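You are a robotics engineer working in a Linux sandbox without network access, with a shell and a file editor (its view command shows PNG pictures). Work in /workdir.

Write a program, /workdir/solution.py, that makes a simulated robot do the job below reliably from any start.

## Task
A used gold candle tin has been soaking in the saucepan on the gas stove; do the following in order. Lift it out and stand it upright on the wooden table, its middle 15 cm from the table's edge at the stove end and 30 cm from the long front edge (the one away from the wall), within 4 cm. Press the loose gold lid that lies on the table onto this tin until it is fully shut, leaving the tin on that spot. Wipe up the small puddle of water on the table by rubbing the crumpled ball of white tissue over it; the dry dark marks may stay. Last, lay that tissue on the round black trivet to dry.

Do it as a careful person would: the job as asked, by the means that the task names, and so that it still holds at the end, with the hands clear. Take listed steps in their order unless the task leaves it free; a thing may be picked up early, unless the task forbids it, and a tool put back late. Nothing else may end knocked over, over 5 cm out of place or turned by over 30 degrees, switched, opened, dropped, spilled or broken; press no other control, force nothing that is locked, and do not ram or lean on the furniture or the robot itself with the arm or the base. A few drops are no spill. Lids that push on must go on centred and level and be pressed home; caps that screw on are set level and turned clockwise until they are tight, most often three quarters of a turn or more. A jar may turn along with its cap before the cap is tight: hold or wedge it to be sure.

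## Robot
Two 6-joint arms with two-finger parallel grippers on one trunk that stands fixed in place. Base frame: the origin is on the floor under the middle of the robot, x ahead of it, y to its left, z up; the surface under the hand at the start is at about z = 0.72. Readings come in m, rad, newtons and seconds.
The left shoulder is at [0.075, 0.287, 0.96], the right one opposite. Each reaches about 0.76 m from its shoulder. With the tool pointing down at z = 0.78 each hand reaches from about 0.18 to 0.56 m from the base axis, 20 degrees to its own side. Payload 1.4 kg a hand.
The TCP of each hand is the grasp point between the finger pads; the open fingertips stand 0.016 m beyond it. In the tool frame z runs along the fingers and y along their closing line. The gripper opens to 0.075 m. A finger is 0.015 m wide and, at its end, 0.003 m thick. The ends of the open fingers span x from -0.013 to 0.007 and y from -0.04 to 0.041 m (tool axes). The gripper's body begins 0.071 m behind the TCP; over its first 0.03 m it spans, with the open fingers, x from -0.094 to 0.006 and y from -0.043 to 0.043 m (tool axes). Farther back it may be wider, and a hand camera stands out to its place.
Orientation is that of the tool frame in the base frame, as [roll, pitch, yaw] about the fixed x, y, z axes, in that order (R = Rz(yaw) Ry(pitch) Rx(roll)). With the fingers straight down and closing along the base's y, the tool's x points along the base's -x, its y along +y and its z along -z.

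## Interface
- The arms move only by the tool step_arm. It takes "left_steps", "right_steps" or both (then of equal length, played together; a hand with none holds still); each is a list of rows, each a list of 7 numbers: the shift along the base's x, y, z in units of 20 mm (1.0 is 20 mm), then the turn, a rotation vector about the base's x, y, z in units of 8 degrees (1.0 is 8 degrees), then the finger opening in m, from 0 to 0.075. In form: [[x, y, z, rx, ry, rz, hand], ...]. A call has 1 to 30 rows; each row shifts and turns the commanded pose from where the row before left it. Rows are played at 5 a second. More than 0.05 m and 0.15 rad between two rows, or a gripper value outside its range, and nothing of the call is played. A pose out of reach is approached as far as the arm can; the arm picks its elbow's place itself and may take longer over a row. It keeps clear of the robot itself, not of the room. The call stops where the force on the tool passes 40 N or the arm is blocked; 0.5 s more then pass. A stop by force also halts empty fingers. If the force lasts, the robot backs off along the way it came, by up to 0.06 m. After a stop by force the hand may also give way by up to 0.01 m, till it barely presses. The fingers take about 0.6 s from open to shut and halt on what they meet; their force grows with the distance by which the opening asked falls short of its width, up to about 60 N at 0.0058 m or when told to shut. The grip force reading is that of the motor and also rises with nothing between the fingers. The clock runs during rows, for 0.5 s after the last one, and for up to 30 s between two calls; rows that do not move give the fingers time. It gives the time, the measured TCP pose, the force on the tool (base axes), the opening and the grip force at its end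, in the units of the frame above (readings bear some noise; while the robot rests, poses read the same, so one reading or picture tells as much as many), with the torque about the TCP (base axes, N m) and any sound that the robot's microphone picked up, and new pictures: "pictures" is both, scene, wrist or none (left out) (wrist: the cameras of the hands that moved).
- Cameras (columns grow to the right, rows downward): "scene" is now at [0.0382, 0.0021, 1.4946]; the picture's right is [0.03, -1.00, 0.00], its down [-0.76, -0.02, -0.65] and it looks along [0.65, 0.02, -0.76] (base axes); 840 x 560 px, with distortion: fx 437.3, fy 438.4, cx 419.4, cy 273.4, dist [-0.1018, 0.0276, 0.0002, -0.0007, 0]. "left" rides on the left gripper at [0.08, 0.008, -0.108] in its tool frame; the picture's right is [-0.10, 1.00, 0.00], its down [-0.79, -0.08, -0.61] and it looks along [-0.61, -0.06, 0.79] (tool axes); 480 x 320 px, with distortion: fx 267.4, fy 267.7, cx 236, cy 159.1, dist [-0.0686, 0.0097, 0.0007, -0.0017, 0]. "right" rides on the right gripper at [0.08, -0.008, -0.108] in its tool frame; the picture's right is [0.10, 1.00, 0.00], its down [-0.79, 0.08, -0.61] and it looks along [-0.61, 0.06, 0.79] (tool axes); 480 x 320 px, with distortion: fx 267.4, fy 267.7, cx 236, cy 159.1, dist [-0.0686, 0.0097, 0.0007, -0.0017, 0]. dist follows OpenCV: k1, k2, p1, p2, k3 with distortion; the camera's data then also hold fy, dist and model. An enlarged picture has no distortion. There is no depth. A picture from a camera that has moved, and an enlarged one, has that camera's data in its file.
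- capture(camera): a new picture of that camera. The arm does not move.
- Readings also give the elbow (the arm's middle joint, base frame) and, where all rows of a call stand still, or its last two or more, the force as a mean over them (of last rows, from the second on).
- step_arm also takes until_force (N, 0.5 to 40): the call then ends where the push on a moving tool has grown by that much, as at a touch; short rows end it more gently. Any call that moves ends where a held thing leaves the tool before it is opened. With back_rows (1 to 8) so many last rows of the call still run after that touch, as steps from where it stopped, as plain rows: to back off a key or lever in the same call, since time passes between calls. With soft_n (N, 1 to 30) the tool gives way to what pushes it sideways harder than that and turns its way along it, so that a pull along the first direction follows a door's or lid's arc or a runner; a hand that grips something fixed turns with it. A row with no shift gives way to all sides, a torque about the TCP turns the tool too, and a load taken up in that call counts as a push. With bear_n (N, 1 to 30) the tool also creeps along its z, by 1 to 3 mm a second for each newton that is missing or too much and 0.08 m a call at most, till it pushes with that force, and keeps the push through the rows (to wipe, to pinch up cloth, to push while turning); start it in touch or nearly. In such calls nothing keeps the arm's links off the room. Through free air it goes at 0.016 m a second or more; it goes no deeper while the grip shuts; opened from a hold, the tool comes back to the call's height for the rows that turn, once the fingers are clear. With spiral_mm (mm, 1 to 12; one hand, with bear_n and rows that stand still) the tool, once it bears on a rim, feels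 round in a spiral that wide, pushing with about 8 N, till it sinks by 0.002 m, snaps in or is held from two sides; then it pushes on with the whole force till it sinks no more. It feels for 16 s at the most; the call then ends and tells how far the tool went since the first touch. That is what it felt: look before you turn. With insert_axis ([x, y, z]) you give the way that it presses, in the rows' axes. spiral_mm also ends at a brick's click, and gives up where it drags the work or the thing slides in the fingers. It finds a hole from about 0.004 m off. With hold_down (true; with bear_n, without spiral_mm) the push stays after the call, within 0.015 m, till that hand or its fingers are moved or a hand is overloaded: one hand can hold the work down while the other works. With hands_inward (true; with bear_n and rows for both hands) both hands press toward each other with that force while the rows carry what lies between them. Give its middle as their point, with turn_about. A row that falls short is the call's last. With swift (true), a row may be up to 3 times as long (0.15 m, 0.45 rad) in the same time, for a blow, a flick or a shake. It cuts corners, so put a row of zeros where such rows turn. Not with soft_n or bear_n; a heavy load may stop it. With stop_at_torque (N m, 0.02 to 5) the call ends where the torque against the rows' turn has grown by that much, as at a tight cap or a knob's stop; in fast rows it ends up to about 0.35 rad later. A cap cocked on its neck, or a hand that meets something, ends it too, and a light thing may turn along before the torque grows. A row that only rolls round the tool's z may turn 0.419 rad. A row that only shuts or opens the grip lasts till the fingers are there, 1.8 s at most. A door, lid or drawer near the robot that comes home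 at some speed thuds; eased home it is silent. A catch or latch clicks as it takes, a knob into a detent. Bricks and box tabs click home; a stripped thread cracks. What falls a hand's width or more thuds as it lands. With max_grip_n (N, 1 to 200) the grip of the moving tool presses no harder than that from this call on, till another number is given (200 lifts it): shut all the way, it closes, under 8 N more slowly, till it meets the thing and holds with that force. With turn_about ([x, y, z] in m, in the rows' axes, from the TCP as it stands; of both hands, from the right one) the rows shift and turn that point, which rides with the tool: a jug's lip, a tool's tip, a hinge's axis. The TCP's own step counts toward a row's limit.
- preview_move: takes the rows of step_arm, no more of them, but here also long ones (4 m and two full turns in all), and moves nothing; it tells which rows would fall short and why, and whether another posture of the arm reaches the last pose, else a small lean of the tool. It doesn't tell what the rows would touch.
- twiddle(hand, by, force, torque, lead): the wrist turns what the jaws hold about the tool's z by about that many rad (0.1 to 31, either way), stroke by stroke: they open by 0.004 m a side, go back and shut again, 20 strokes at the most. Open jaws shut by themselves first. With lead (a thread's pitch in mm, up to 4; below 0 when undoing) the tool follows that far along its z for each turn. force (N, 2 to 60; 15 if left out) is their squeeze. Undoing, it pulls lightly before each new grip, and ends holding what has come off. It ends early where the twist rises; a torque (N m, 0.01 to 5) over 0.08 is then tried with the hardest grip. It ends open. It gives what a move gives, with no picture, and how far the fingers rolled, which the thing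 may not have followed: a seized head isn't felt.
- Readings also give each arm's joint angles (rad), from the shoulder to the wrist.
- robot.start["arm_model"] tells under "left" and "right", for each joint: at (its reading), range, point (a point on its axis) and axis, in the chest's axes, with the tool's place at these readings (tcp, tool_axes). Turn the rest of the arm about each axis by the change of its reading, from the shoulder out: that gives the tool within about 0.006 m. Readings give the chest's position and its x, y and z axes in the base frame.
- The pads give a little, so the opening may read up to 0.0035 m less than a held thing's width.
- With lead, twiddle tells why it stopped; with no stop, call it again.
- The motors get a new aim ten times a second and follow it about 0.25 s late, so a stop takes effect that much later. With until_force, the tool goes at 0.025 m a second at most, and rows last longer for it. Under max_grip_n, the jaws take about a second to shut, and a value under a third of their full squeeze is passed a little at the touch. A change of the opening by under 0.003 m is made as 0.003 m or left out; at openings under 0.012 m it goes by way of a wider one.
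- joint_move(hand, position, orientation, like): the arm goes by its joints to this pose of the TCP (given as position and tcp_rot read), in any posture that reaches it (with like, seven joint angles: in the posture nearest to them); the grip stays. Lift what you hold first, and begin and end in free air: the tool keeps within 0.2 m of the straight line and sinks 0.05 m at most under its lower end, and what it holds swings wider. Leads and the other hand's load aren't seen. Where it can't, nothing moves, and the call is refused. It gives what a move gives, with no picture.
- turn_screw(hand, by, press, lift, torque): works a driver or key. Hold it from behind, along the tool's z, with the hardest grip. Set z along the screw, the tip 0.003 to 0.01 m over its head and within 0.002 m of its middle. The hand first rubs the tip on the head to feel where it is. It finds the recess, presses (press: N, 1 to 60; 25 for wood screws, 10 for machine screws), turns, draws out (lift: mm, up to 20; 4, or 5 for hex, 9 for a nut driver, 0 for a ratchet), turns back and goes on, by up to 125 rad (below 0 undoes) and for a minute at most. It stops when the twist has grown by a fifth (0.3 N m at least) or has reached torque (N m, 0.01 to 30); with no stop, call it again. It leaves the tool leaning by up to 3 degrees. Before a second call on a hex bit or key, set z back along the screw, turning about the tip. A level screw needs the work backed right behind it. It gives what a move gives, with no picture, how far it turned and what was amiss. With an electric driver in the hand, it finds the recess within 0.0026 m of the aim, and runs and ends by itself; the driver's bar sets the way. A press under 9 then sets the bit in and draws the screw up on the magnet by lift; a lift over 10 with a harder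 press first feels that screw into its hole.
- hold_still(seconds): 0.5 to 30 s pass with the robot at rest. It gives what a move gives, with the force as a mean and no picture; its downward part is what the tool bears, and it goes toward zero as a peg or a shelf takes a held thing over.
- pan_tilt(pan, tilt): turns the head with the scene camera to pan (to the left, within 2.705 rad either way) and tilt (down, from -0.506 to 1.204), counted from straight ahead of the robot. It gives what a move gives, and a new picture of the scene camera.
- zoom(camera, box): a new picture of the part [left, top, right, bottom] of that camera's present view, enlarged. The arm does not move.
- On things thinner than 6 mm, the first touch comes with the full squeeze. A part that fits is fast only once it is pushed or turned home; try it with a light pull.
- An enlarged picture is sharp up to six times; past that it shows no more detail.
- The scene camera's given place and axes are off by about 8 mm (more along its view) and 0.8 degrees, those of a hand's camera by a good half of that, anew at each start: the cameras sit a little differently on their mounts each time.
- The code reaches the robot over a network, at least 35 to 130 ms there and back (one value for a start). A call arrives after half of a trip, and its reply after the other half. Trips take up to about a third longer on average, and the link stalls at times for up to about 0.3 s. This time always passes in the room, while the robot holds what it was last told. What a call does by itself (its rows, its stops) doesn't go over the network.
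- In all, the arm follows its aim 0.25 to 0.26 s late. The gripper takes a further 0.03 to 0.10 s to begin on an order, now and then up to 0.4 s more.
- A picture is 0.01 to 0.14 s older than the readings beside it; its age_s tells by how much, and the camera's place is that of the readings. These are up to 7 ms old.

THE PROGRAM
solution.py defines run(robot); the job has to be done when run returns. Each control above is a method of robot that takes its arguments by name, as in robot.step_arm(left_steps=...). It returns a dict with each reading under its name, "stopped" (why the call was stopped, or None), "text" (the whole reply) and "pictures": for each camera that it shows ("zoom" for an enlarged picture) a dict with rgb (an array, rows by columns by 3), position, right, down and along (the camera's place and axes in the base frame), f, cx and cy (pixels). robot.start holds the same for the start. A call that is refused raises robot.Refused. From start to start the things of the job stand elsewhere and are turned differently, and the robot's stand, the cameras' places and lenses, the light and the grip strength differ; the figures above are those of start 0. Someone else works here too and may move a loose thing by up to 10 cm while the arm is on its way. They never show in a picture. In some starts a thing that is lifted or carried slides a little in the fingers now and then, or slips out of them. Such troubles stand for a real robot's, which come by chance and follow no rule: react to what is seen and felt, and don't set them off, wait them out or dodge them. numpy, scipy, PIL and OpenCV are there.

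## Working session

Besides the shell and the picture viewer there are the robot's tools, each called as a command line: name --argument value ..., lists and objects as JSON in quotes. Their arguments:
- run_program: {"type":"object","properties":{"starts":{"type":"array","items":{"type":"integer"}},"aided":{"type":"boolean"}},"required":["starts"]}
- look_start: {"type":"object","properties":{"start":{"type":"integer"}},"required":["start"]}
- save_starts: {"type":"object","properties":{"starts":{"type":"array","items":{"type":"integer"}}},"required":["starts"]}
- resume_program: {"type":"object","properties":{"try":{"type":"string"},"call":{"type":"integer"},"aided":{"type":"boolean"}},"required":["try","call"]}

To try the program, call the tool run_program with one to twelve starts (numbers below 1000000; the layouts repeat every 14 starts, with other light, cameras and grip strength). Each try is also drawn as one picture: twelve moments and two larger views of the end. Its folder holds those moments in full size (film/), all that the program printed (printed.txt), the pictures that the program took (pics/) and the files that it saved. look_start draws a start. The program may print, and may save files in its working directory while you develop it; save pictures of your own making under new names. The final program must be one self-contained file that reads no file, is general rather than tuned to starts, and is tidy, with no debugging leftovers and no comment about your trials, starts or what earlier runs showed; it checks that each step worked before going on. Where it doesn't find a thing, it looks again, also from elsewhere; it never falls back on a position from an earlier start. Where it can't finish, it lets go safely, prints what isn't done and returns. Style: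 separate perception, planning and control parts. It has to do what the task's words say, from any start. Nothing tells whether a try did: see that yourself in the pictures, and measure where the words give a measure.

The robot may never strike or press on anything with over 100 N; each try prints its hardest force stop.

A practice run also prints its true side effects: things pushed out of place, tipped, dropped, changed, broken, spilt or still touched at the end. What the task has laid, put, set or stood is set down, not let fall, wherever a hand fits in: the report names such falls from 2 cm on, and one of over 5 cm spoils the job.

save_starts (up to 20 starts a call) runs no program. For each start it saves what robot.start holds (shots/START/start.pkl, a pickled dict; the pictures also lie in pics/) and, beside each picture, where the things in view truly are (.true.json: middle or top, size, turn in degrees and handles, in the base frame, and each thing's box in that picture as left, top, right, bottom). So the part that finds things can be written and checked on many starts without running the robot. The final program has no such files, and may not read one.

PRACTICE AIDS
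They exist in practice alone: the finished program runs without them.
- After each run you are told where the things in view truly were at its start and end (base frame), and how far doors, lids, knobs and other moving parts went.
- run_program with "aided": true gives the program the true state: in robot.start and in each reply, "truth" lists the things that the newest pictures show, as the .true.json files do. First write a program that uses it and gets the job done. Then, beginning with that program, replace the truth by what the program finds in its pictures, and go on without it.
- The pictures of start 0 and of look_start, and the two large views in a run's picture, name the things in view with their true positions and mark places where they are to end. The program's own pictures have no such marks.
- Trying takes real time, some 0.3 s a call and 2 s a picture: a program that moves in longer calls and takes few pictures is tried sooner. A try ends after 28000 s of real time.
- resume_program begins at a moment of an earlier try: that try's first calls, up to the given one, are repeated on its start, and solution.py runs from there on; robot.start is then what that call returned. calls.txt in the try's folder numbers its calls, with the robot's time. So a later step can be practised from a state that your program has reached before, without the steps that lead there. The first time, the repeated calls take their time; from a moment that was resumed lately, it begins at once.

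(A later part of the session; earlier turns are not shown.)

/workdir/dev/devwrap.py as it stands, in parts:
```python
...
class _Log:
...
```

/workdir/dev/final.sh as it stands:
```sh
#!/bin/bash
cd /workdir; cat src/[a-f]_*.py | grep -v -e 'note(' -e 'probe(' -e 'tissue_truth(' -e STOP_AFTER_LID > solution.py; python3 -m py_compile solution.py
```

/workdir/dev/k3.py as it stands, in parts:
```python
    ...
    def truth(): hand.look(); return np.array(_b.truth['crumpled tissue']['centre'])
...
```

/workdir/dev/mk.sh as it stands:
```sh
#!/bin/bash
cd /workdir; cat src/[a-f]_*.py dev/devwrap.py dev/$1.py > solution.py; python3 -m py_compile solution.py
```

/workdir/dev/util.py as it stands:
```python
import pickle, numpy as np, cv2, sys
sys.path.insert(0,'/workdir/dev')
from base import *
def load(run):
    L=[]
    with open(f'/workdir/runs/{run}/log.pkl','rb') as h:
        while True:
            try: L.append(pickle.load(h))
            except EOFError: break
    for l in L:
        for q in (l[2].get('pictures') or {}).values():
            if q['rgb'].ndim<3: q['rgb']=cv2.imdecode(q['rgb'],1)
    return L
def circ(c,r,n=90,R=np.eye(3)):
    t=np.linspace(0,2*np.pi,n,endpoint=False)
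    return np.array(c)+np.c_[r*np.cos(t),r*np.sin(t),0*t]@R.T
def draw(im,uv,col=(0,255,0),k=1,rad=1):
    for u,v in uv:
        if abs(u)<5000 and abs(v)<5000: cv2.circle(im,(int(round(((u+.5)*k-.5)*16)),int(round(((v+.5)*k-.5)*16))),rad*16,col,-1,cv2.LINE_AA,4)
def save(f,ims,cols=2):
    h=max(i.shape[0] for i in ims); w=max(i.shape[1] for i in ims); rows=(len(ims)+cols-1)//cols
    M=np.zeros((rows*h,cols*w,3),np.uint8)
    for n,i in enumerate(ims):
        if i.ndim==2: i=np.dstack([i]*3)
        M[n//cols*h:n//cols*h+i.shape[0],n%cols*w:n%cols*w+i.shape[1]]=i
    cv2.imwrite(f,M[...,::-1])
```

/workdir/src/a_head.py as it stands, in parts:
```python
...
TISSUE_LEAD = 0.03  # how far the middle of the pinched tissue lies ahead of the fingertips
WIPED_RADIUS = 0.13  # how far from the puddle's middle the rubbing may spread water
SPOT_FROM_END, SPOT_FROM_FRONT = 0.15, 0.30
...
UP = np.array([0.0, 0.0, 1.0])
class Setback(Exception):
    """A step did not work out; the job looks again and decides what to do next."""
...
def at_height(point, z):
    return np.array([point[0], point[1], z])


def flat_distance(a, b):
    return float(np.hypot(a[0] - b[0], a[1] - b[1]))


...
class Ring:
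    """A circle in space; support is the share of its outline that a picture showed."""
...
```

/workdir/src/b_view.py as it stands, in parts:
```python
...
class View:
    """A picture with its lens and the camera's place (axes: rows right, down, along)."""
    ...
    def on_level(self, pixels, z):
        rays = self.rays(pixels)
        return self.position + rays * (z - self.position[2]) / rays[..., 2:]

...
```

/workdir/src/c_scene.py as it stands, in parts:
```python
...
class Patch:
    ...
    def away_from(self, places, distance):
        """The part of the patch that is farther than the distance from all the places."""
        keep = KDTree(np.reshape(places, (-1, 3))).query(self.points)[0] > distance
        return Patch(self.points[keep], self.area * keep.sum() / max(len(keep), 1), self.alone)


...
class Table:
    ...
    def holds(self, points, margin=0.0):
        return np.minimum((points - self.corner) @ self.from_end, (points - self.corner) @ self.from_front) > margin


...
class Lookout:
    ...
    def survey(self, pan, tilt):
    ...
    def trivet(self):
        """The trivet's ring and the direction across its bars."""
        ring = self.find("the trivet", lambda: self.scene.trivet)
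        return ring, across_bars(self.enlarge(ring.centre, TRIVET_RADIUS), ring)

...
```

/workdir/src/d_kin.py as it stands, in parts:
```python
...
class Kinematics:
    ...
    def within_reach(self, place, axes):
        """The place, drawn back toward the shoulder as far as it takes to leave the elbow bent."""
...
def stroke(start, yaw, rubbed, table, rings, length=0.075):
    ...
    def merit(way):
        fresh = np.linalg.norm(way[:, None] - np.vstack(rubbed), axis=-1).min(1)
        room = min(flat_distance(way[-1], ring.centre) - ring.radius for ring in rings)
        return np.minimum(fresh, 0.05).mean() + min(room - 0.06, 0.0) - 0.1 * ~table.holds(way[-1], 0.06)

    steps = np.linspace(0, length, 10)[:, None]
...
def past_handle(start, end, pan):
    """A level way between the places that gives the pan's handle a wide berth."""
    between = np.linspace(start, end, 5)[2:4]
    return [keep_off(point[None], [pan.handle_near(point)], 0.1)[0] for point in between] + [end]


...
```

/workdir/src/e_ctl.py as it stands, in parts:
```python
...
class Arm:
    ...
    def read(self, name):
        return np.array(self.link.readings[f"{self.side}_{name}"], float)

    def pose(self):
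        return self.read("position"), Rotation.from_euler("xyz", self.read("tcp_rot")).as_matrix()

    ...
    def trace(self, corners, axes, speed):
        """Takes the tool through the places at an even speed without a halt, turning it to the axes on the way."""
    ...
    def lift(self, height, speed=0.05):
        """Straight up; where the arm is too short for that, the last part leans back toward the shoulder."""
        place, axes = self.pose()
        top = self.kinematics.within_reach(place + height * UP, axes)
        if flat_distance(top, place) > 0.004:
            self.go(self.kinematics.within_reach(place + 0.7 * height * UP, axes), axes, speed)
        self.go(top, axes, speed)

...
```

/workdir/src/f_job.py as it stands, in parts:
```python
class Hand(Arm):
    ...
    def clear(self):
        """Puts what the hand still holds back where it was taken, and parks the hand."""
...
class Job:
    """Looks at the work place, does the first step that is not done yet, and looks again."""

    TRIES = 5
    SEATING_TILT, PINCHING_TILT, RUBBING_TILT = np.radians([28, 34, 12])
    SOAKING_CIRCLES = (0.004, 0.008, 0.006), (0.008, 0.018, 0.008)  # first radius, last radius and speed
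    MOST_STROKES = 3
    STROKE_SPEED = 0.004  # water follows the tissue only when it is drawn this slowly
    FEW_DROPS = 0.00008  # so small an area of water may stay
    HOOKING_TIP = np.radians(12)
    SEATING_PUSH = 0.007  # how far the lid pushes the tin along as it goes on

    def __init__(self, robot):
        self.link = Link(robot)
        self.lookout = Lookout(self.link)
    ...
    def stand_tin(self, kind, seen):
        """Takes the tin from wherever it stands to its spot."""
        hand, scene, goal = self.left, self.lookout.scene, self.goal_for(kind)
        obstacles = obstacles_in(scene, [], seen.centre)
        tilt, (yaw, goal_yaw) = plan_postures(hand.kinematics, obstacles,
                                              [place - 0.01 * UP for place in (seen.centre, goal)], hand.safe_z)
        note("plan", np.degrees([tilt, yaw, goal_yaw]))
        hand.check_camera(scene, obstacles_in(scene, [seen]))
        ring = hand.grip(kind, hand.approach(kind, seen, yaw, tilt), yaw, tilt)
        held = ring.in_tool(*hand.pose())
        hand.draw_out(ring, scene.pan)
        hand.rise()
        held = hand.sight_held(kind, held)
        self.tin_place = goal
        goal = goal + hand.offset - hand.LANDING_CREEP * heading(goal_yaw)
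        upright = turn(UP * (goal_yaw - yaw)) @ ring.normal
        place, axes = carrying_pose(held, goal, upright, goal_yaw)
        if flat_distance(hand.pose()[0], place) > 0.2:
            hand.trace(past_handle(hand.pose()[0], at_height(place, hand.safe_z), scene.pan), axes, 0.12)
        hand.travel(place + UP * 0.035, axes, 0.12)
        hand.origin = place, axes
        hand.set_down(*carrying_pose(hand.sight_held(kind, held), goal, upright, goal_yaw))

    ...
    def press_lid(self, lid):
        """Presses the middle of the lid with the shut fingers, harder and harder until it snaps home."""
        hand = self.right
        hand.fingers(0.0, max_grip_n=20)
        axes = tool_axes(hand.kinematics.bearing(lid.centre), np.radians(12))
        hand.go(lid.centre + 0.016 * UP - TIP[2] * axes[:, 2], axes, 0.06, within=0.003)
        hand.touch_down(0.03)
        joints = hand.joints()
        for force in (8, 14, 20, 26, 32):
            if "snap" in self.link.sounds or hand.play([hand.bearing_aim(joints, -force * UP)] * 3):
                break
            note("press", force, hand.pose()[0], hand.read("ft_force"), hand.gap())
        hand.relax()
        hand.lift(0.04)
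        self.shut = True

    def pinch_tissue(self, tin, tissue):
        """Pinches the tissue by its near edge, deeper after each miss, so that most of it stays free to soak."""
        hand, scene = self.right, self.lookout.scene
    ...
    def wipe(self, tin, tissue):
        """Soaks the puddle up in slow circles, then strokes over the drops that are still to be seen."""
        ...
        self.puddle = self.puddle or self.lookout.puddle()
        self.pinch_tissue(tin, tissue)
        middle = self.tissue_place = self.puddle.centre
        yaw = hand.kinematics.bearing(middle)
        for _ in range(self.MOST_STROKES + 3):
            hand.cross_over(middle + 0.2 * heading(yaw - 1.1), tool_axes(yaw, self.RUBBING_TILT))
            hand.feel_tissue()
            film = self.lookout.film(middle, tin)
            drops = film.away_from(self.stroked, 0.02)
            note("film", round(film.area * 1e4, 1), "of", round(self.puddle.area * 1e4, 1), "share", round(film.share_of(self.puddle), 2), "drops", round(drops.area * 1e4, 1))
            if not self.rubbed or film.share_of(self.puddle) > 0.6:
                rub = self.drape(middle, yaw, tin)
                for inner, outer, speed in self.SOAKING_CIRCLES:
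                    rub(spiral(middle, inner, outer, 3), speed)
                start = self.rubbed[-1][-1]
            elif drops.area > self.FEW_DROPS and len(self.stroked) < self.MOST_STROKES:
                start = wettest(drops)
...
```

```bash
cd /workdir; python3 - <<'E'
p='src/f_job.py'; s=open(p).read()
s=s.replace('''            hand.trace(past_handle(hand.pose()[0], at_height(place, hand.safe_z), scene.pan), axes, 0.12)
''','''            above = hand.kinematics.within_reach(at_height(place, hand.safe_z), axes)
            hand.trace(past_handle(hand.pose()[0], above, scene.pan), axes, 0.12)
''')
open(p,'w').write(s)
E
cat dev/lid.sh; dev/lid.sh; cat dev/sv.py | head -30; cat runs/052_start101/pics/269_zoom.json; ls runs/052_start100/pics | grep png | tail -22 | tr '\n' ' '
```

```text
#!/bin/bash
cd /workdir; dev/mk.sh j1; sed -i 's/^STOP_AFTER_LID=False/STOP_AFTER_LID=True/; s/^            print(f"Not done: {name}")/            name.startswith(("the tin", "the lid")) and print(f"Not done: {name}")/' solution.py
import sys; sys.path.insert(0,'/workdir/dev')
from util import load,save,draw
import glob
src=''.join(open(f).read()+'\n' for f in sorted(glob.glob('/workdir/src/[abc]*.py')))
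exec(src)
np.set_printoptions(linewidth=200,suppress=True,precision=4)
def truths(L):
    T={}
    for l in L:
        for t in l[2].get('truth',[]) or []:
            if t['name']=='tin lid' and abs(t['size'][0]-0.071)>1e-4: continue
            T[t['name']]=t
    return T
def surveys():
    for s in range(1,13):
        L=load(f'010_start{s}'); yield s,L,truths(L)
{"position": [0.0289, -0.0075, 1.4839], "right": [-0.0992, -0.9951, 0.0], "down": [-0.8378, 0.0836, -0.5395], "along": [0.5369, -0.0535, -0.842], "f": 2118.4, "cx": -114.0, "cy": 140.5, "age_s": 0.028}117_scene.png 118_zoom.png 119_scene.png 122_right.png 125_right.png 138_zoom.png 148_right.png 171_zoom.png 175_right.png 185_zoom.png 189_right.png 199_zoom.png 203_right.png 213_zoom.png 215_scene.png 216_zoom.png 224_scene.png 225_zoom.png 226_scene.png 227_zoom.png 228_scene.png 229_zoom.png 
```

run_program --starts '[101,87,80,81]' --aided true

```text
start 101: the program ran to its end; ended at 219 s after 145 calls; force stops 0; side effects: none; picture: runs/053_start101/film.png
truly, at the start (base frame, m): used tin middle [0.424, 0.198, 0.775], turned -45.0 degrees; table middle top [0.636, -0.212, 0.72], turned -45.0 degrees; crumpled tissue middle [0.694, -0.192, 0.729], its own corners [[0.648, -0.185, 0.726], [0.698, -0.226, 0.72], [0.734, -0.194, 0.72], [0.691, -0.159, 0.721]], 61% lying open; saucepan middle [0.467, 0.141, 0.785], turned -57.0 degrees; tin lid middle [0.615, -0.078, 0.726], turned -45.0 degrees; gas knob middle [0.308, 0.178, 0.644], turned to -0.0 degrees (shut 0.0, open -120.0)
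truly, at the end (base frame, m): used tin middle [0.485, -0.125, 0.747], turned -106.0 degrees; table middle top [0.636, -0.212, 0.72], turned -45.0 degrees; crumpled tissue middle [0.694, -0.192, 0.729], its own corners [[0.648, -0.185, 0.726], [0.698, -0.226, 0.72], [0.734, -0.194, 0.72], [0.691, -0.159, 0.721]], 61% lying open; trivet top [0.607, -0.387, 0.738], turned 22.0 degrees; saucepan middle [0.467, 0.141, 0.785], turned -57.0 degrees
truly, parts that move: gas knob turns from 0 (shut) to -120 (open) degrees: -0 at the start, -0 to -0 on the way, -0 at the end
Setback: the left hand does not reach [ 0.498 -0.139  0.794]
139 heard: snap
145 end 0 snap

start 87: the program ran to its end; ended at 187 s after 123 calls; force stops 0; side effects: none; picture: runs/053_start87/film.png
truly, at the start (base frame, m): used tin middle [0.424, 0.198, 0.775], turned -45.0 degrees; table middle top [0.636, -0.212, 0.72], turned -45.0 degrees; crumpled tissue middle [0.694, -0.192, 0.729], its own corners [[0.648, -0.185, 0.726], [0.698, -0.226, 0.72], [0.734, -0.194, 0.72], [0.691, -0.159, 0.721]], 61% lying open; trivet top [0.607, -0.387, 0.738], turned 22.0 degrees; tin lid middle [0.615, -0.078, 0.726], turned -45.0 degrees; trivet middle [0.607, -0.387, 0.729], turned 22.0 degrees; saucepan middle [0.467, 0.141, 0.785], turned -57.0 degrees; lighter middle [0.725, -0.097, 0.726], turned -15.0 degrees; gas knob middle [0.308, 0.178, 0.644], turned to -0.0 degrees (shut 0.0, open -120.0); tin lid middle [0.736, 0.0, 0.751], turned -43.0 degrees; candle tin middle [0.736, 0.0, 0.738], turned -43.0 degrees; bottle cap middle [0.748, 0.29, 0.907], turned -45.0 degrees
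truly, at the end (base frame, m): used tin middle [0.479, -0.131, 0.747], turned -58.0 degrees; table middle top [0.636, -0.212, 0.72], turned -45.0 degrees; crumpled tissue middle [0.694, -0.192, 0.729], its own corners [[0.648, -0.185, 0.726], [0.698, -0.226, 0.72], [0.734, -0.194, 0.72], [0.691, -0.159, 0.721]], 61% lying open; trivet top [0.607, -0.387, 0.738], turned 22.0 degrees; saucepan middle [0.467, 0.141, 0.785], turned -57.0 degrees
truly, parts that move: gas knob turns from 0 (shut) to -120 (open) degrees: -0 at the start, -0 to -0 on the way, -0 at the end; lighter button slides from 0 (shut) to 4 (open) mm: -0 at the start, -0 to -0 on the way, -0 at the end
Setback: the tin is not where the left hand expects it
117 heard: snap
123 end 0 snap

start 80: the program ran to its end; ended at 217 s after 143 calls; force stops 0; side effects: none; picture: runs/053_start80/film.png
truly, at the start (base frame, m): used tin middle [0.389, 0.233, 0.775], turned -45.0 degrees; table middle top [0.601, -0.177, 0.72], turned -45.0 degrees; crumpled tissue middle [0.658, -0.157, 0.729], its own corners [[0.613, -0.15, 0.726], [0.663, -0.19, 0.72], [0.699, -0.158, 0.72], [0.656, -0.124, 0.721]], 61% lying open; saucepan middle [0.431, 0.176, 0.785], turned -57.0 degrees; tin lid middle [0.58, -0.042, 0.726], turned -45.0 degrees; trivet middle [0.6, -0.356, 0.729], turned -152.0 degrees; gas knob middle [0.272, 0.213, 0.644], turned to -0.0 degrees (shut 0.0, open -120.0); lighter middle [0.69, -0.062, 0.726], turned -15.0 degrees
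truly, at the end (base frame, m): used tin middle [0.442, -0.087, 0.747], turned -85.0 degrees; table middle top [0.601, -0.177, 0.72], turned -45.0 degrees; crumpled tissue middle [0.658, -0.157, 0.729], its own corners [[0.613, -0.15, 0.726], [0.663, -0.19, 0.72], [0.699, -0.158, 0.72], [0.656, -0.124, 0.721]], 61% lying open; trivet top [0.6, -0.356, 0.738], turned -152.0 degrees; saucepan middle [0.431, 0.176, 0.785], turned -57.0 degrees; gas knob middle [0.272, 0.213, 0.644], turned to -0.0 degrees (shut 0.0, open -120.0)
truly, parts that move: gas knob turns from 0 (shut) to -120 (open) degrees: -0 at the start, -0 to -0 on the way, -0 at the end; lighter button slides from 0 (shut) to 4 (open) mm: -0 at the start, -0 to -0 on the way, -0 at the end
21 STOPPED stopped in row 8 (left hand): the held thing left the tool; the commanded pose is now the measured one
Setback: the left arm stopped: stopped in row 8 (left hand): the held thing left the tool; the commanded pose is now the measured one
Setback: the tin is not where the left hand expects it
136 heard: snap
143 end 0 snap

start 81: the program ran to its end; ended at 170 s after 118 calls; force stops 0; side effects: none; picture: runs/053_start81/film.png
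truly, at the start (base frame, m): used tin middle [0.389, 0.233, 0.775], turned -45.0 degrees; table middle top [0.601, -0.177, 0.72], turned -45.0 degrees; crumpled tissue middle [0.658, -0.157, 0.729], its own corners [[0.613, -0.15, 0.726], [0.663, -0.19, 0.72], [0.699, -0.158, 0.72], [0.656, -0.124, 0.721]], 61% lying open; trivet top [0.574, -0.348, 0.738], turned 13.0 degrees; saucepan middle [0.431, 0.176, 0.785], turned -57.0 degrees; gas knob middle [0.272, 0.213, 0.644], turned to -0.0 degrees (shut 0.0, open -120.0); tin lid middle [0.58, -0.042, 0.726], turned -45.0 degrees; trivet middle [0.574, -0.348, 0.729], turned 13.0 degrees; pen cap middle [0.623, 0.198, 0.724], turned -108.0 degrees; lighter middle [0.69, -0.062, 0.726], turned -15.0 degrees; bottle cap middle [0.692, 0.158, 0.772], turned -37.0 degrees; tin lid middle [0.677, 0.226, 0.769], turned -47.0 degrees; tin lid middle [0.704, 0.103, 0.769], turned -51.0 degrees; fineliner pen middle [0.66, 0.187, 0.724], turned -108.0 degrees; oil bottle middle [0.692, 0.158, 0.749], turned -37.0 degrees; tin lid middle [0.701, 0.035, 0.751], turned -43.0 degrees
truly, at the end (base frame, m): used tin middle [0.45, -0.077, 0.747], turned -85.0 degrees; table middle top [0.601, -0.177, 0.72], turned -45.0 degrees; crumpled tissue middle [0.658, -0.157, 0.729], its own corners [[0.613, -0.15, 0.726], [0.663, -0.19, 0.72], [0.699, -0.158, 0.72], [0.656, -0.124, 0.721]], 61% lying open; trivet top [0.574, -0.348, 0.738], turned 13.0 degrees; saucepan middle [0.431, 0.176, 0.785], turned -57.0 degrees; gas knob middle [0.272, 0.213, 0.644], turned to -0.0 degrees (shut 0.0, open -120.0)
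truly, parts that move: gas knob turns from 0 (shut) to -120 (open) degrees: -0 at the start, -0 to -0 on the way, -0 at the end
112 heard: snap
118 end 0 snap
```

```bash
cd /workdir; head -30 runs/053_start101/notes.txt | cut -c1-170; grep -h -e 'does not reach' runs/04*/notes.txt runs/039*/notes.txt | head; cat dev/pl.py | head -20
```

```text
4 t=6   guess tin [0.41  0.198 0.802] 0.055 [0.4076 0.1947 0.802 ] 0.95 True
4 t=6 tin tin [0.4076 0.1947 0.802 ] 0.95 spot [ 0.4626 -0.1367  0.72  ] off 0.336
4 t=6 plan [ 32.     -21.8721 -47.9767]
7 t=16 calib left True [4.5 2.8 3.7]
11 t=21   sight tin [0.4552 0.1891 0.7968] [ 0.2 -0.3] sup 0.98 moved [47.6 -5.6 -5.2] tool [-39.4  12.2 111.5]
13 t=24   sight tin [0.456  0.1879 0.7975] [-0.2 -0.1] sup 0.86 moved [ 0.8 -1.2  0.7] tool [19.6 -2.1 35.1]
15 t=26   sight tin [0.4556 0.1856 0.7978] [-0.1 -0.1] sup 0.9 moved [-0.4 -2.3  0.3] tool [10.2 -1.8 22.9]
19 t=33   sight tin [0.4561 0.1869 0.9185] [-0.4  0.2] sup 0.6 moved [1.1 0.6 0.2] tool [-8.4  0.1 -6.9]
21 t=38 Setback the left hand does not reach [ 0.498 -0.139  0.794]
38 t=64   guess tin [ 0.4561 -0.1393  0.774 ] 0.06 [ 0.3957 -0.1451  0.774 ] 0.12 False
39 t=64   guess tin [0.41  0.198 0.802] 0.055 [0.4424 0.183  0.802 ] 0.96 True
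39 t=64 tin tin [0.4424 0.183  0.802 ] 0.96 spot [ 0.4626 -0.1367  0.72  ] off 0.3203
39 t=64 plan [ 32.      12.9656 -47.9767]
42 t=72   sight tin [0.464  0.1897 0.7996] [-0.8 -0.9] sup 0.96 moved [21.6  6.8 -2.4] tool [-17.6   2.9  98.5]
44 t=74   sight tin [0.4618 0.1883 0.7985] [-0.6 -0.9] sup 0.87 moved [-2.2 -1.4 -1.1] tool [24.8 -0.3 36.3]
46 t=76   sight tin [0.4625 0.1855 0.7988] [-0.9 -0.9] sup 0.88 moved [ 0.7 -2.8  0.3] tool [10.5 -3.7 23.1]
48 t=77   sight tin [0.4623 0.1858 0.799 ] [-0.9 -0.8] sup 0.89 moved [-0.2  0.3  0.2] tool [14.7  1.4 22. ]
52 t=84   sight tin [0.4605 0.1887 0.9178] [-0.4 -1. ] sup 0.81 moved [1. 2. 0.] tool [-8.9  0.  -7. ]
56 t=92   sight tin [ 0.4735 -0.1283  0.8078] [-1. -0.] sup 0.72 moved [-0.1  0.1  0.1] tool [-8.8  0.  -7.1]
71 t=115   guess tin [ 0.4561 -0.1393  0.774 ] 0.06 [ 0.4592 -0.1337  0.774 ] 0.92 True
71 t=115 tin tin [ 0.4592 -0.1337  0.774 ] 0.92 spot [ 0.4626 -0.1367  0.72  ] off 0.0046
73 t=117   guess lid [ 0.594 -0.082  0.732] 0.025 [ 0.5947 -0.0833  0.732 ] 0.96 False
73 t=117 plan [32.     52.0528] [ 0.5947 -0.0833  0.732 ]
76 t=123 calib right True [ 1.2  1.1 -3.9]
80 t=129   sight lid [ 0.6259 -0.0626  0.7373] [-5.1  2. ] sup 0.95 moved [31.1 20.7  5.3] tool [-35.2 -13.   97.5]
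82 t=131   sight lid [ 0.6236 -0.0601  0.7384] [-5.3  1.8] sup 0.91 moved [-2.3  2.6  1.1] tool [16.3  3.7 35.2]
84 t=133   sight lid [ 0.6222 -0.0589  0.7387] [-5.4  1.6] sup 0.83 moved [-1.4  1.2  0.3] tool [ 5.5  0.2 21.9]
86 t=136 regrip [ 0.4001 -0.3831  0.732 ] [ 28.    -13.751]
101 t=158   sight lid [ 0.4459 -0.3693  0.735 ] [-2.5  4.5] sup 0.9 moved [14.7 -6.9 -2.3] tool [-11.5  -3.1  77.6]
103 t=160   sight lid [ 0.4429 -0.3666  0.7334] [-2.5  4.5] sup 0.85 moved [-3.   2.7 -1.5] tool [20.1  2.  36.5]
66 t=132 Setback the left hand does not reach [ 0.255 -0.032  0.82 ]
80 t=144 Setback the left hand does not reach [0.307 0.024 0.82 ]
86 t=154 Setback the left hand does not reach [0.307 0.024 0.82 ]
import sys,glob,time; sys.path.insert(0,'/workdir/dev')
from util import load,save,draw
exec(''.join(open(f).read()+'\n' for f in sorted(glob.glob('/workdir/src/[abcd]*.py'))))
np.set_printoptions(linewidth=200,suppress=True,precision=4)
def setup(run,k=0):
    L=load(run); st=L[0][2]
    K={s:Kinematics(st['arm_model'][s],np.array(st['chest position'])) for s in('left','right')}
    n=[n for n in range(len(L)) if L[n][0]=='pan_tilt'][k]
    v=View(L[n][2]['pictures']['scene']); top=whole_top(v,TABLE_Z); pan=find_pan(v); table=find_table(top,pan)
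    return L,K,Scene(v,top,table,pan,find_trivet(v,table))
```

```bash
cd /workdir; dev/final.sh; rm -rf src_bak3; cp -r src src_bak3; md5sum solution.py; awk 'length>120' solution.py
cat > dev/fin.py <<'E'
# fin.py runs... : tin, puddle before/after, tissue on trivet from the program's own pictures
from sv import *
import json,os
ims=[]
for r in sys.argv[1:]:
    P=[]
    for f in sorted(glob.glob(f'../runs/{r}/pics/*_zoom.png')):
        p=json.load(open(f[:-3]+'json'))
        if p['position'][2]>1.3: p['rgb']=cv2.imread(f)[...,::-1]; P.append(p)
    films=[p for p in P if p['f']<2350]
    def crop(p,s):
        h,w=p['rgb'].shape[:2]; return cv2.resize(p['rgb'][h//2-s:h//2+s,w//2-s:w//2+s],(300,300),interpolation=cv2.INTER_AREA).copy()
    row=[crop(P[-3],170),crop(films[0],260),crop(films[-1],260),crop(P[-2],280)]
    cv2.putText(row[0],r,(4,16),0,0.55,(255,255,0),1); ims+=row
save('a.png',ims,4)
E
```

```text
5f22b8293ef7d959666b49c7f41d2119  solution.py
```

run_program --starts '[102,103,110,113]'

```text
start 102: the program ran to its end; ended at 427 s after 207 calls; force stops 0; side effects: none; picture: runs/054_start102/film.png
truly, at the start (base frame, m): used tin middle [0.389, 0.234, 0.775], turned -45.0 degrees; table middle top [0.601, -0.177, 0.72], turned -45.0 degrees; crumpled tissue middle [0.658, -0.156, 0.729], its own corners [[0.613, -0.15, 0.726], [0.663, -0.19, 0.72], [0.699, -0.158, 0.72], [0.656, -0.124, 0.721]], 61% lying open; trivet top [0.601, -0.442, 0.738], turned -17.0 degrees; saucepan middle [0.431, 0.176, 0.785], turned -57.0 degrees; tin lid middle [0.58, -0.042, 0.726], turned -45.0 degrees; gas knob middle [0.272, 0.213, 0.644], turned to -0.0 degrees (shut 0.0, open -120.0)
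truly, at the end (base frame, m): used tin middle [0.45, -0.095, 0.747], turned -85.0 degrees; table middle top [0.601, -0.177, 0.72], turned -45.0 degrees; crumpled tissue middle [0.615, -0.459, 0.744], its own corners [[0.588, -0.462, 0.76], [0.621, -0.473, 0.738], [0.632, -0.456, 0.741], [0.613, -0.434, 0.74]], 30% lying open; trivet top [0.601, -0.442, 0.738], turned -17.0 degrees; saucepan middle [0.431, 0.176, 0.785], turned -57.0 degrees; gas knob middle [0.272, 0.213, 0.644], turned to -0.0 degrees (shut 0.0, open -120.0)
truly, parts that move: gas knob turns from 0 (shut) to -120 (open) degrees: -0 at the start, -0 to -0 on the way, -0 at the end; lighter button slides from 0 (shut) to 4 (open) mm: -0 at the start, -0 to -0 on the way, -0 at the end; scale power button slides from 0 (shut) to 1 (open) mm: -0 at the start, -0 to -0 on the way, -0 at the end; scale tare button slides from 0 (shut) to 1 (open) mm: -0 at the start, -0 to -0 on the way, -0 at the end; notebook cover turns from 0 (shut) to 178 (open) degrees: -0 at the start, -0 to -0 on the way, -0 at the end
The soaked tissue leaves drops and a thin film on 12 square cm

start 103: the program ran to its end; ended at 488 s after 244 calls; force stops 0; side effects: none; picture: runs/054_start103/film.png
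truly, at the start (base frame, m): used tin middle [0.389, 0.233, 0.775], turned -45.0 degrees; table middle top [0.601, -0.177, 0.72], turned -45.0 degrees; crumpled tissue middle [0.658, -0.157, 0.729], its own corners [[0.613, -0.15, 0.726], [0.663, -0.19, 0.72], [0.699, -0.158, 0.72], [0.656, -0.124, 0.721]], 61% lying open; saucepan middle [0.431, 0.176, 0.785], turned -57.0 degrees; tin lid middle [0.58, -0.042, 0.726], turned -45.0 degrees; trivet middle [0.552, -0.356, 0.729], turned 71.0 degrees; gas knob middle [0.272, 0.213, 0.644], turned to -0.0 degrees (shut 0.0, open -120.0)
truly, at the end (base frame, m): used tin middle [0.45, -0.095, 0.747], turned -91.0 degrees; table middle top [0.601, -0.177, 0.72], turned -45.0 degrees; crumpled tissue middle [0.565, -0.349, 0.747], its own corners [[0.534, -0.353, 0.761], [0.574, -0.348, 0.741], [0.595, -0.363, 0.742], [0.556, -0.331, 0.741]], 28% lying open; trivet top [0.552, -0.356, 0.738], turned 71.0 degrees; saucepan middle [0.431, 0.176, 0.785], turned -57.0 degrees; trivet middle [0.552, -0.356, 0.729], turned 71.0 degrees; gas knob middle [0.272, 0.213, 0.644], turned to -0.0 degrees (shut 0.0, open -120.0)
truly, parts that move: gas knob turns from 0 (shut) to -120 (open) degrees: -0 at the start, -0 to -0 on the way, -0 at the end; lighter button slides from 0 (shut) to 4 (open) mm: -0 at the start, -0 to -0 on the way, -0 at the end; scale power button slides from 0 (shut) to 1 (open) mm: -0 at the start, -0 to -0 on the way, -0 at the end; notebook cover turns from 0 (shut) to 178 (open) degrees: -0 at the start, -0 to -0 on the way, -0 at the end
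The soaked tissue leaves drops and a thin film on 10 square cm

start 110: the program ran to its end; ended at 435 s after 214 calls; force stops 0; side effects: none; picture: runs/054_start110/film.png
truly, at the start (base frame, m): used tin middle [0.424, 0.269, 0.775], turned -45.0 degrees; table middle top [0.636, -0.141, 0.72], turned -45.0 degrees; crumpled tissue middle [0.694, -0.121, 0.729], its own corners [[0.648, -0.114, 0.726], [0.698, -0.155, 0.72], [0.734, -0.123, 0.72], [0.691, -0.088, 0.721]], 61% lying open; trivet top [0.536, -0.387, 0.738], turned -152.0 degrees; saucepan middle [0.467, 0.212, 0.785], turned -57.0 degrees; gas knob middle [0.308, 0.248, 0.644], turned to -0.0 degrees (shut 0.0, open -120.0); pen cap middle [0.659, 0.233, 0.724], turned -108.0 degrees; tin lid middle [0.712, 0.261, 0.769], turned -47.0 degrees; tin lid middle [0.615, -0.007, 0.726], turned -45.0 degrees; bottle cap middle [0.727, 0.193, 0.772], turned -37.0 degrees; fineliner pen middle [0.695, 0.223, 0.724], turned -108.0 degrees; candle tin middle [0.712, 0.261, 0.747], turned -47.0 degrees; oil bottle middle [0.727, 0.193, 0.749], turned -37.0 degrees; tin lid middle [0.74, 0.139, 0.769], turned -51.0 degrees; bottle cap middle [0.752, 0.2, 0.772], turned 75.0 degrees; bottle cap middle [0.747, 0.361, 0.907], turned -45.0 degrees
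truly, at the end (base frame, m): used tin middle [0.482, -0.06, 0.747], turned -86.0 degrees; table middle top [0.636, -0.141, 0.72], turned -45.0 degrees; crumpled tissue middle [0.557, -0.375, 0.745], its own corners [[0.532, -0.366, 0.744], [0.554, -0.392, 0.74], [0.582, -0.378, 0.74], [0.561, -0.363, 0.738]], 24% lying open; trivet top [0.536, -0.387, 0.738], turned -152.0 degrees; saucepan middle [0.467, 0.212, 0.785], turned -57.0 degrees; trivet middle [0.536, -0.387, 0.729], turned -152.0 degrees; gas knob middle [0.308, 0.248, 0.644], turned to -0.0 degrees (shut 0.0, open -120.0)
truly, parts that move: gas knob turns from 0 (shut) to -120 (open) degrees: -0 at the start, -0 to -0 on the way, -0 at the end; lighter button slides from 0 (shut) to 4 (open) mm: -0 at the start, -0 to -0 on the way, -0 at the end; scale tare button slides from 0 (shut) to 1 (open) mm: -0 at the start, -0 to -0 on the way, -0 at the end; scale light button slides from 0 (shut) to 1 (open) mm: -0 at the start, -0 to -0 on the way, -0 at the end; notebook cover turns from 0 (shut) to 178 (open) degrees: -0 at the start, -0 to -0 on the way, -0 at the end
The soaked tissue leaves drops and a thin film on 3 square cm

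start 113: the program ran to its end; ended at 430 s after 214 calls; force stops 0; side effects: none; picture: runs/054_start113/film.png
truly, at the start (base frame, m): used tin middle [0.424, 0.269, 0.775], turned -45.0 degrees; table middle top [0.636, -0.141, 0.72], turned -45.0 degrees; crumpled tissue middle [0.694, -0.121, 0.729], its own corners [[0.648, -0.115, 0.726], [0.698, -0.155, 0.72], [0.734, -0.123, 0.72], [0.691, -0.089, 0.721]], 61% lying open; trivet top [0.574, -0.397, 0.738], turned -117.0 degrees; saucepan middle [0.467, 0.212, 0.785], turned -57.0 degrees; trivet middle [0.574, -0.397, 0.729], turned -117.0 degrees; tin lid middle [0.615, -0.007, 0.726], turned -45.0 degrees; gas knob middle [0.308, 0.248, 0.644], turned to -0.0 degrees (shut 0.0, open -120.0); lighter middle [0.725, -0.027, 0.726], turned -15.0 degrees
truly, at the end (base frame, m): used tin middle [0.485, -0.05, 0.747], turned -88.0 degrees; table middle top [0.636, -0.141, 0.72], turned -45.0 degrees; crumpled tissue middle [0.571, -0.389, 0.746], its own corners [[0.552, -0.376, 0.746], [0.583, -0.381, 0.741], [0.588, -0.404, 0.755], [0.58, -0.394, 0.755]], 19% lying open; trivet top [0.574, -0.397, 0.738], turned -117.0 degrees; saucepan middle [0.467, 0.212, 0.785], turned -57.0 degrees; gas knob middle [0.308, 0.248, 0.644], turned to -0.0 degrees (shut 0.0, open -120.0)
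truly, parts that move: gas knob turns from 0 (shut) to -120 (open) degrees: -0 at the start, -0 to -0 on the way, -0 at the end; scale power button slides from 0 (shut) to 1 (open) mm: -0 at the start, -0 to -0 on the way, -0 at the end; lighter button slides from 0 (shut) to 4 (open) mm: -0 at the start, -0 to -0 on the way, -0 at the end; notebook cover turns from 0 (shut) to 178 (open) degrees: -0 at the start, -0 to -0 on the way, -0 at the end
The soaked tissue leaves drops and a thin film on 10 square cm
```

```bash
cd /workdir/dev; python3 fin.py 052_start100 052_start101 054_start102 054_start103 054_start110 054_start113; grep -c . ../runs/054_start102/calls.txt; grep -i -e snap -e heard ../runs/054_start102/*.txt | head -3
```

```text
207
```

View /workdir/dev/a.png

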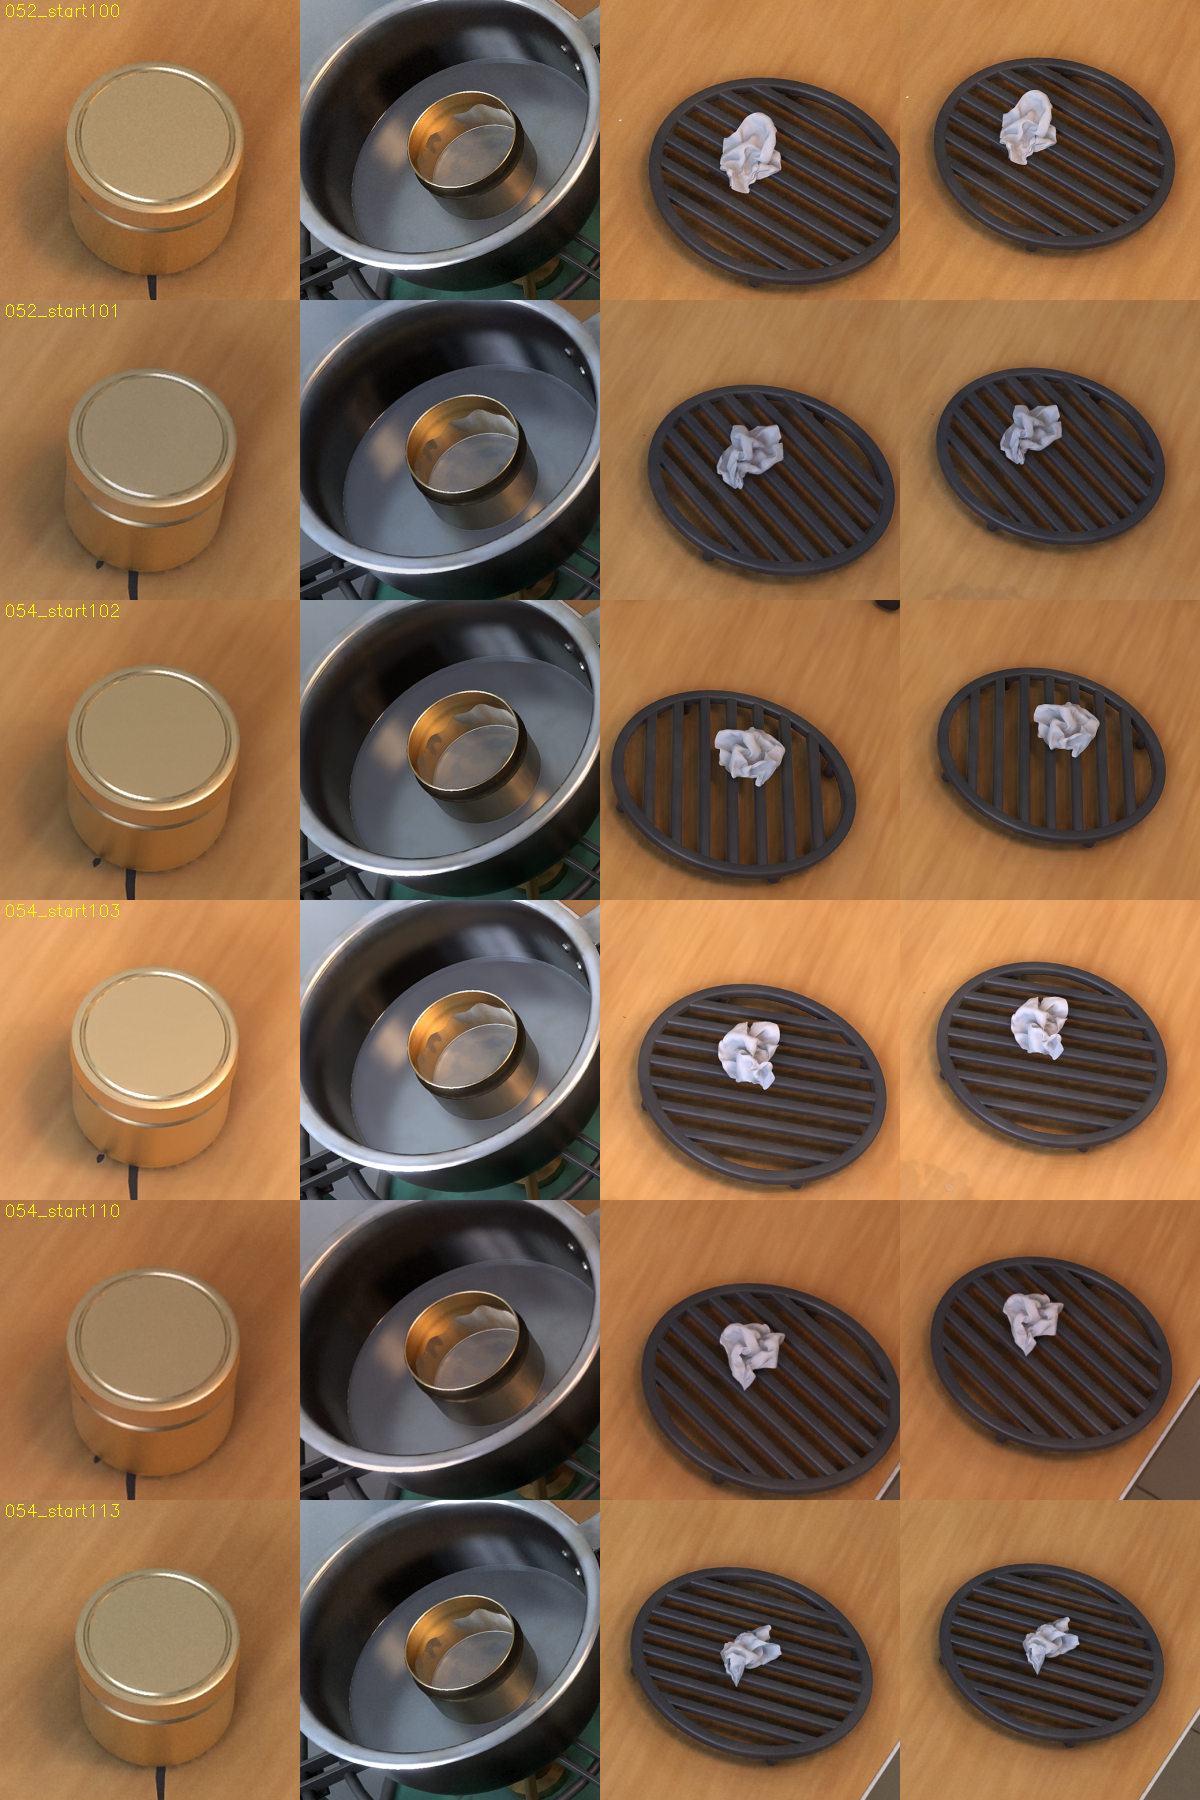

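```bash
cd /workdir/dev; cat > fin.py <<'E'
# fin.py runs... : tin, puddle at each look, tissue on trivet from the program's own pictures
from sv import *
import json,os
ims=[]; N=220
for r in sys.argv[1:]:
    P=[]
    for f in sorted(glob.glob(f'../runs/{r}/pics/*_zoom.png')):
        p=json.load(open(f[:-3]+'json'))
        if p['position'][2]>1.3: p['rgb']=cv2.imread(f)[...,::-1]; v=View(p); p['c']=v.on_level(v.size/2,.72); P.append(p)
    films=[p for p in P if p['f']<2350 and flat_distance(p['c'],[0.425,-0.228])<0.075]
    def crop(p,s):
        h,w=p['rgb'].shape[:2]; return cv2.resize(p['rgb'][h//2-s:h//2+s,w//2-s:w//2+s],(N,N),interpolation=cv2.INTER_AREA).copy()
    def enh(m): return np.clip((m-np.median(m,(0,1)))*3+128,0,255).astype(np.uint8)
    mid=[enh(crop(f,220)) for f in films[:1]+films[1:][-4:]]; mid+=[np.zeros((N,N,3),np.uint8)]*(5-len(mid))
    row=[crop(P[-3],170)]+mid+[crop(P[-2],280)]
    cv2.putText(row[0],r,(4,16),0,0.55,(255,255,0),1); ims+=row
save('a.png',ims,7)
E
python3 fin.py 052_start100 052_start101 054_start102 054_start103 054_start110 054_start113; grep -h ' end ' ../runs/0{39,40,41,42,47,48,53}_*/notes.txt | awk '{print $5}' | sort | uniq -c; grep -L ' end .*snap' ../runs/0{39,40,41,42,47,48,53}_*/notes.txt; grep -h ' press ' ../runs/0{39,40,41,42,47,48,53}_*/notes.txt | awk '{print $4}' | sort -n | uniq -c
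```

```text
      4 
     46 snap
../runs/039_start45/notes.txt
../runs/041_start54/notes.txt
../runs/041_start56/notes.txt
../runs/042_start69/notes.txt
     46 8
     45 14
      9 20
```

View /workdir/dev/a.png

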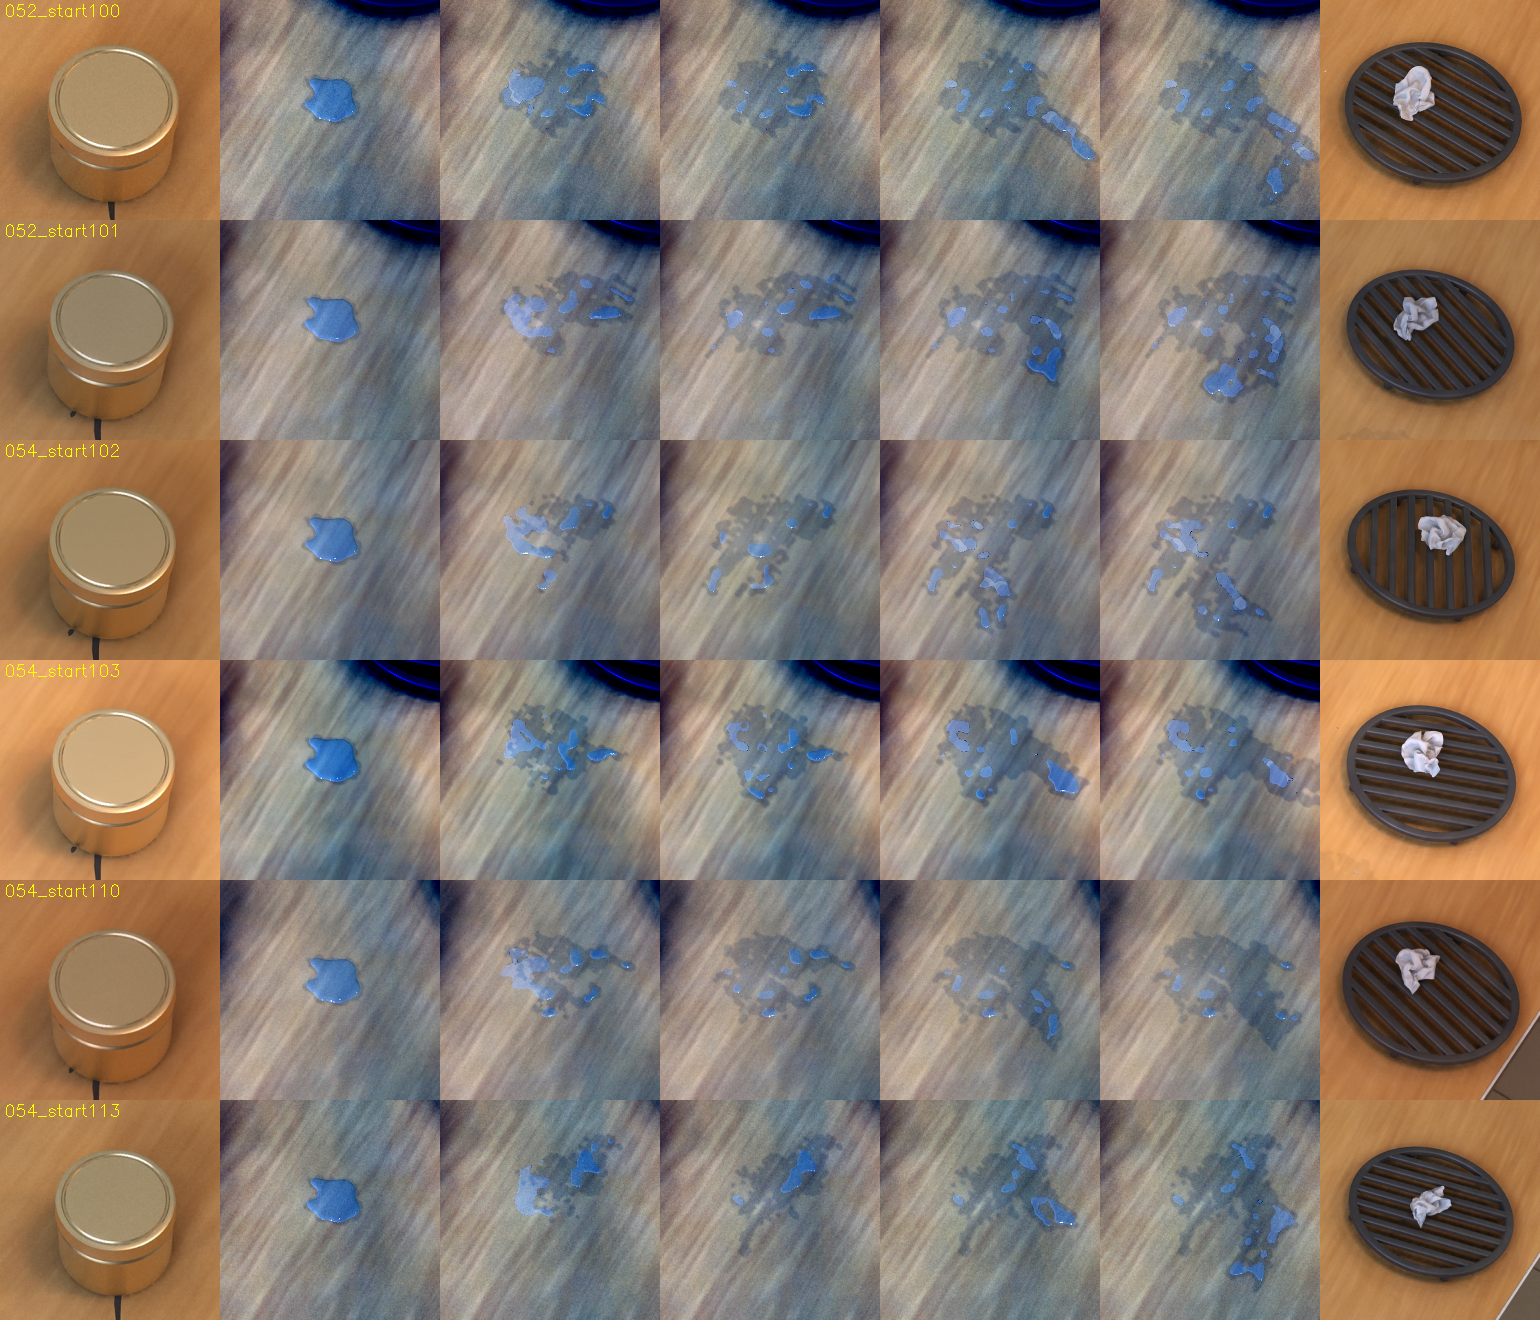

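```bash
cd /workdir; python3 - <<'E'
p='src/a_head.py'; s=open(p).read()
s=s.replace("WIPED_RADIUS = 0.13","WIPED_RADIUS = 0.15")
open(p,'w').write(s)
p='src/d_kin.py'; s=open(p).read()
s=s.replace('''        room = min(flat_distance(way[-1], ring.centre) - ring.radius for ring in rings)
        return np.minimum(fresh, 0.05).mean() + min(room - 0.06, 0.0) - 0.1 * ~table.holds(way[-1], 0.06)
''','''        room = min(flat_distance(way[-1], ring.centre) - ring.radius - 0.06 for ring in rings)
        room = min(room, WIPED_RADIUS - 0.035 - flat_distance(way[-1], rubbed[0][0]))
        return np.minimum(fresh, 0.05).mean() + min(room, 0.0) - 0.1 * ~table.holds(way[-1], 0.06)
''')
open(p,'w').write(s)
p='src/f_job.py'; s=open(p).read()
s=s.replace("MOST_STROKES = 3","MOST_STROKES = 10")
s=s.replace("film.away_from(self.stroked, 0.02)","film.away_from(self.stroked[-2:], 0.015)")
s=s.replace('''        hand.lift(0.04)
        self.shut = True
''','''        hand.lift(0.04)
        if "snap" not in self.link.sounds:
            raise Setback("the lid does not snap home")
        self.shut = True
''')
open(p,'w').write(s)
E
cat > dev/k4.py <<'E'
exec(open('/workdir/dev/j1.py').read())
def run(robot):
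    global _b,_job
    _b=_Log(robot); job=_job=Job(_b)
    hand=job.right; job.left.clear(); hand.clear(); lo=job.lookout; lo.survey(*lo.HEAD_POSES[0])
    tissue=lo.tissue(lo.scene.table.spot); job.trivet,_=lo.trivet()
    hand.offset=at_height(np.array(_b.truth['crumpled tissue']['centre'])-tissue.centre,-0.006)
    tin=Ring(lo.scene.table.spot+0.056*UP,UP,0.036)
    job.lay_tissue=lambda:None
    job.wipe(tin,tissue)
E
dev/mk.sh k4
```

```text
(no output)
```

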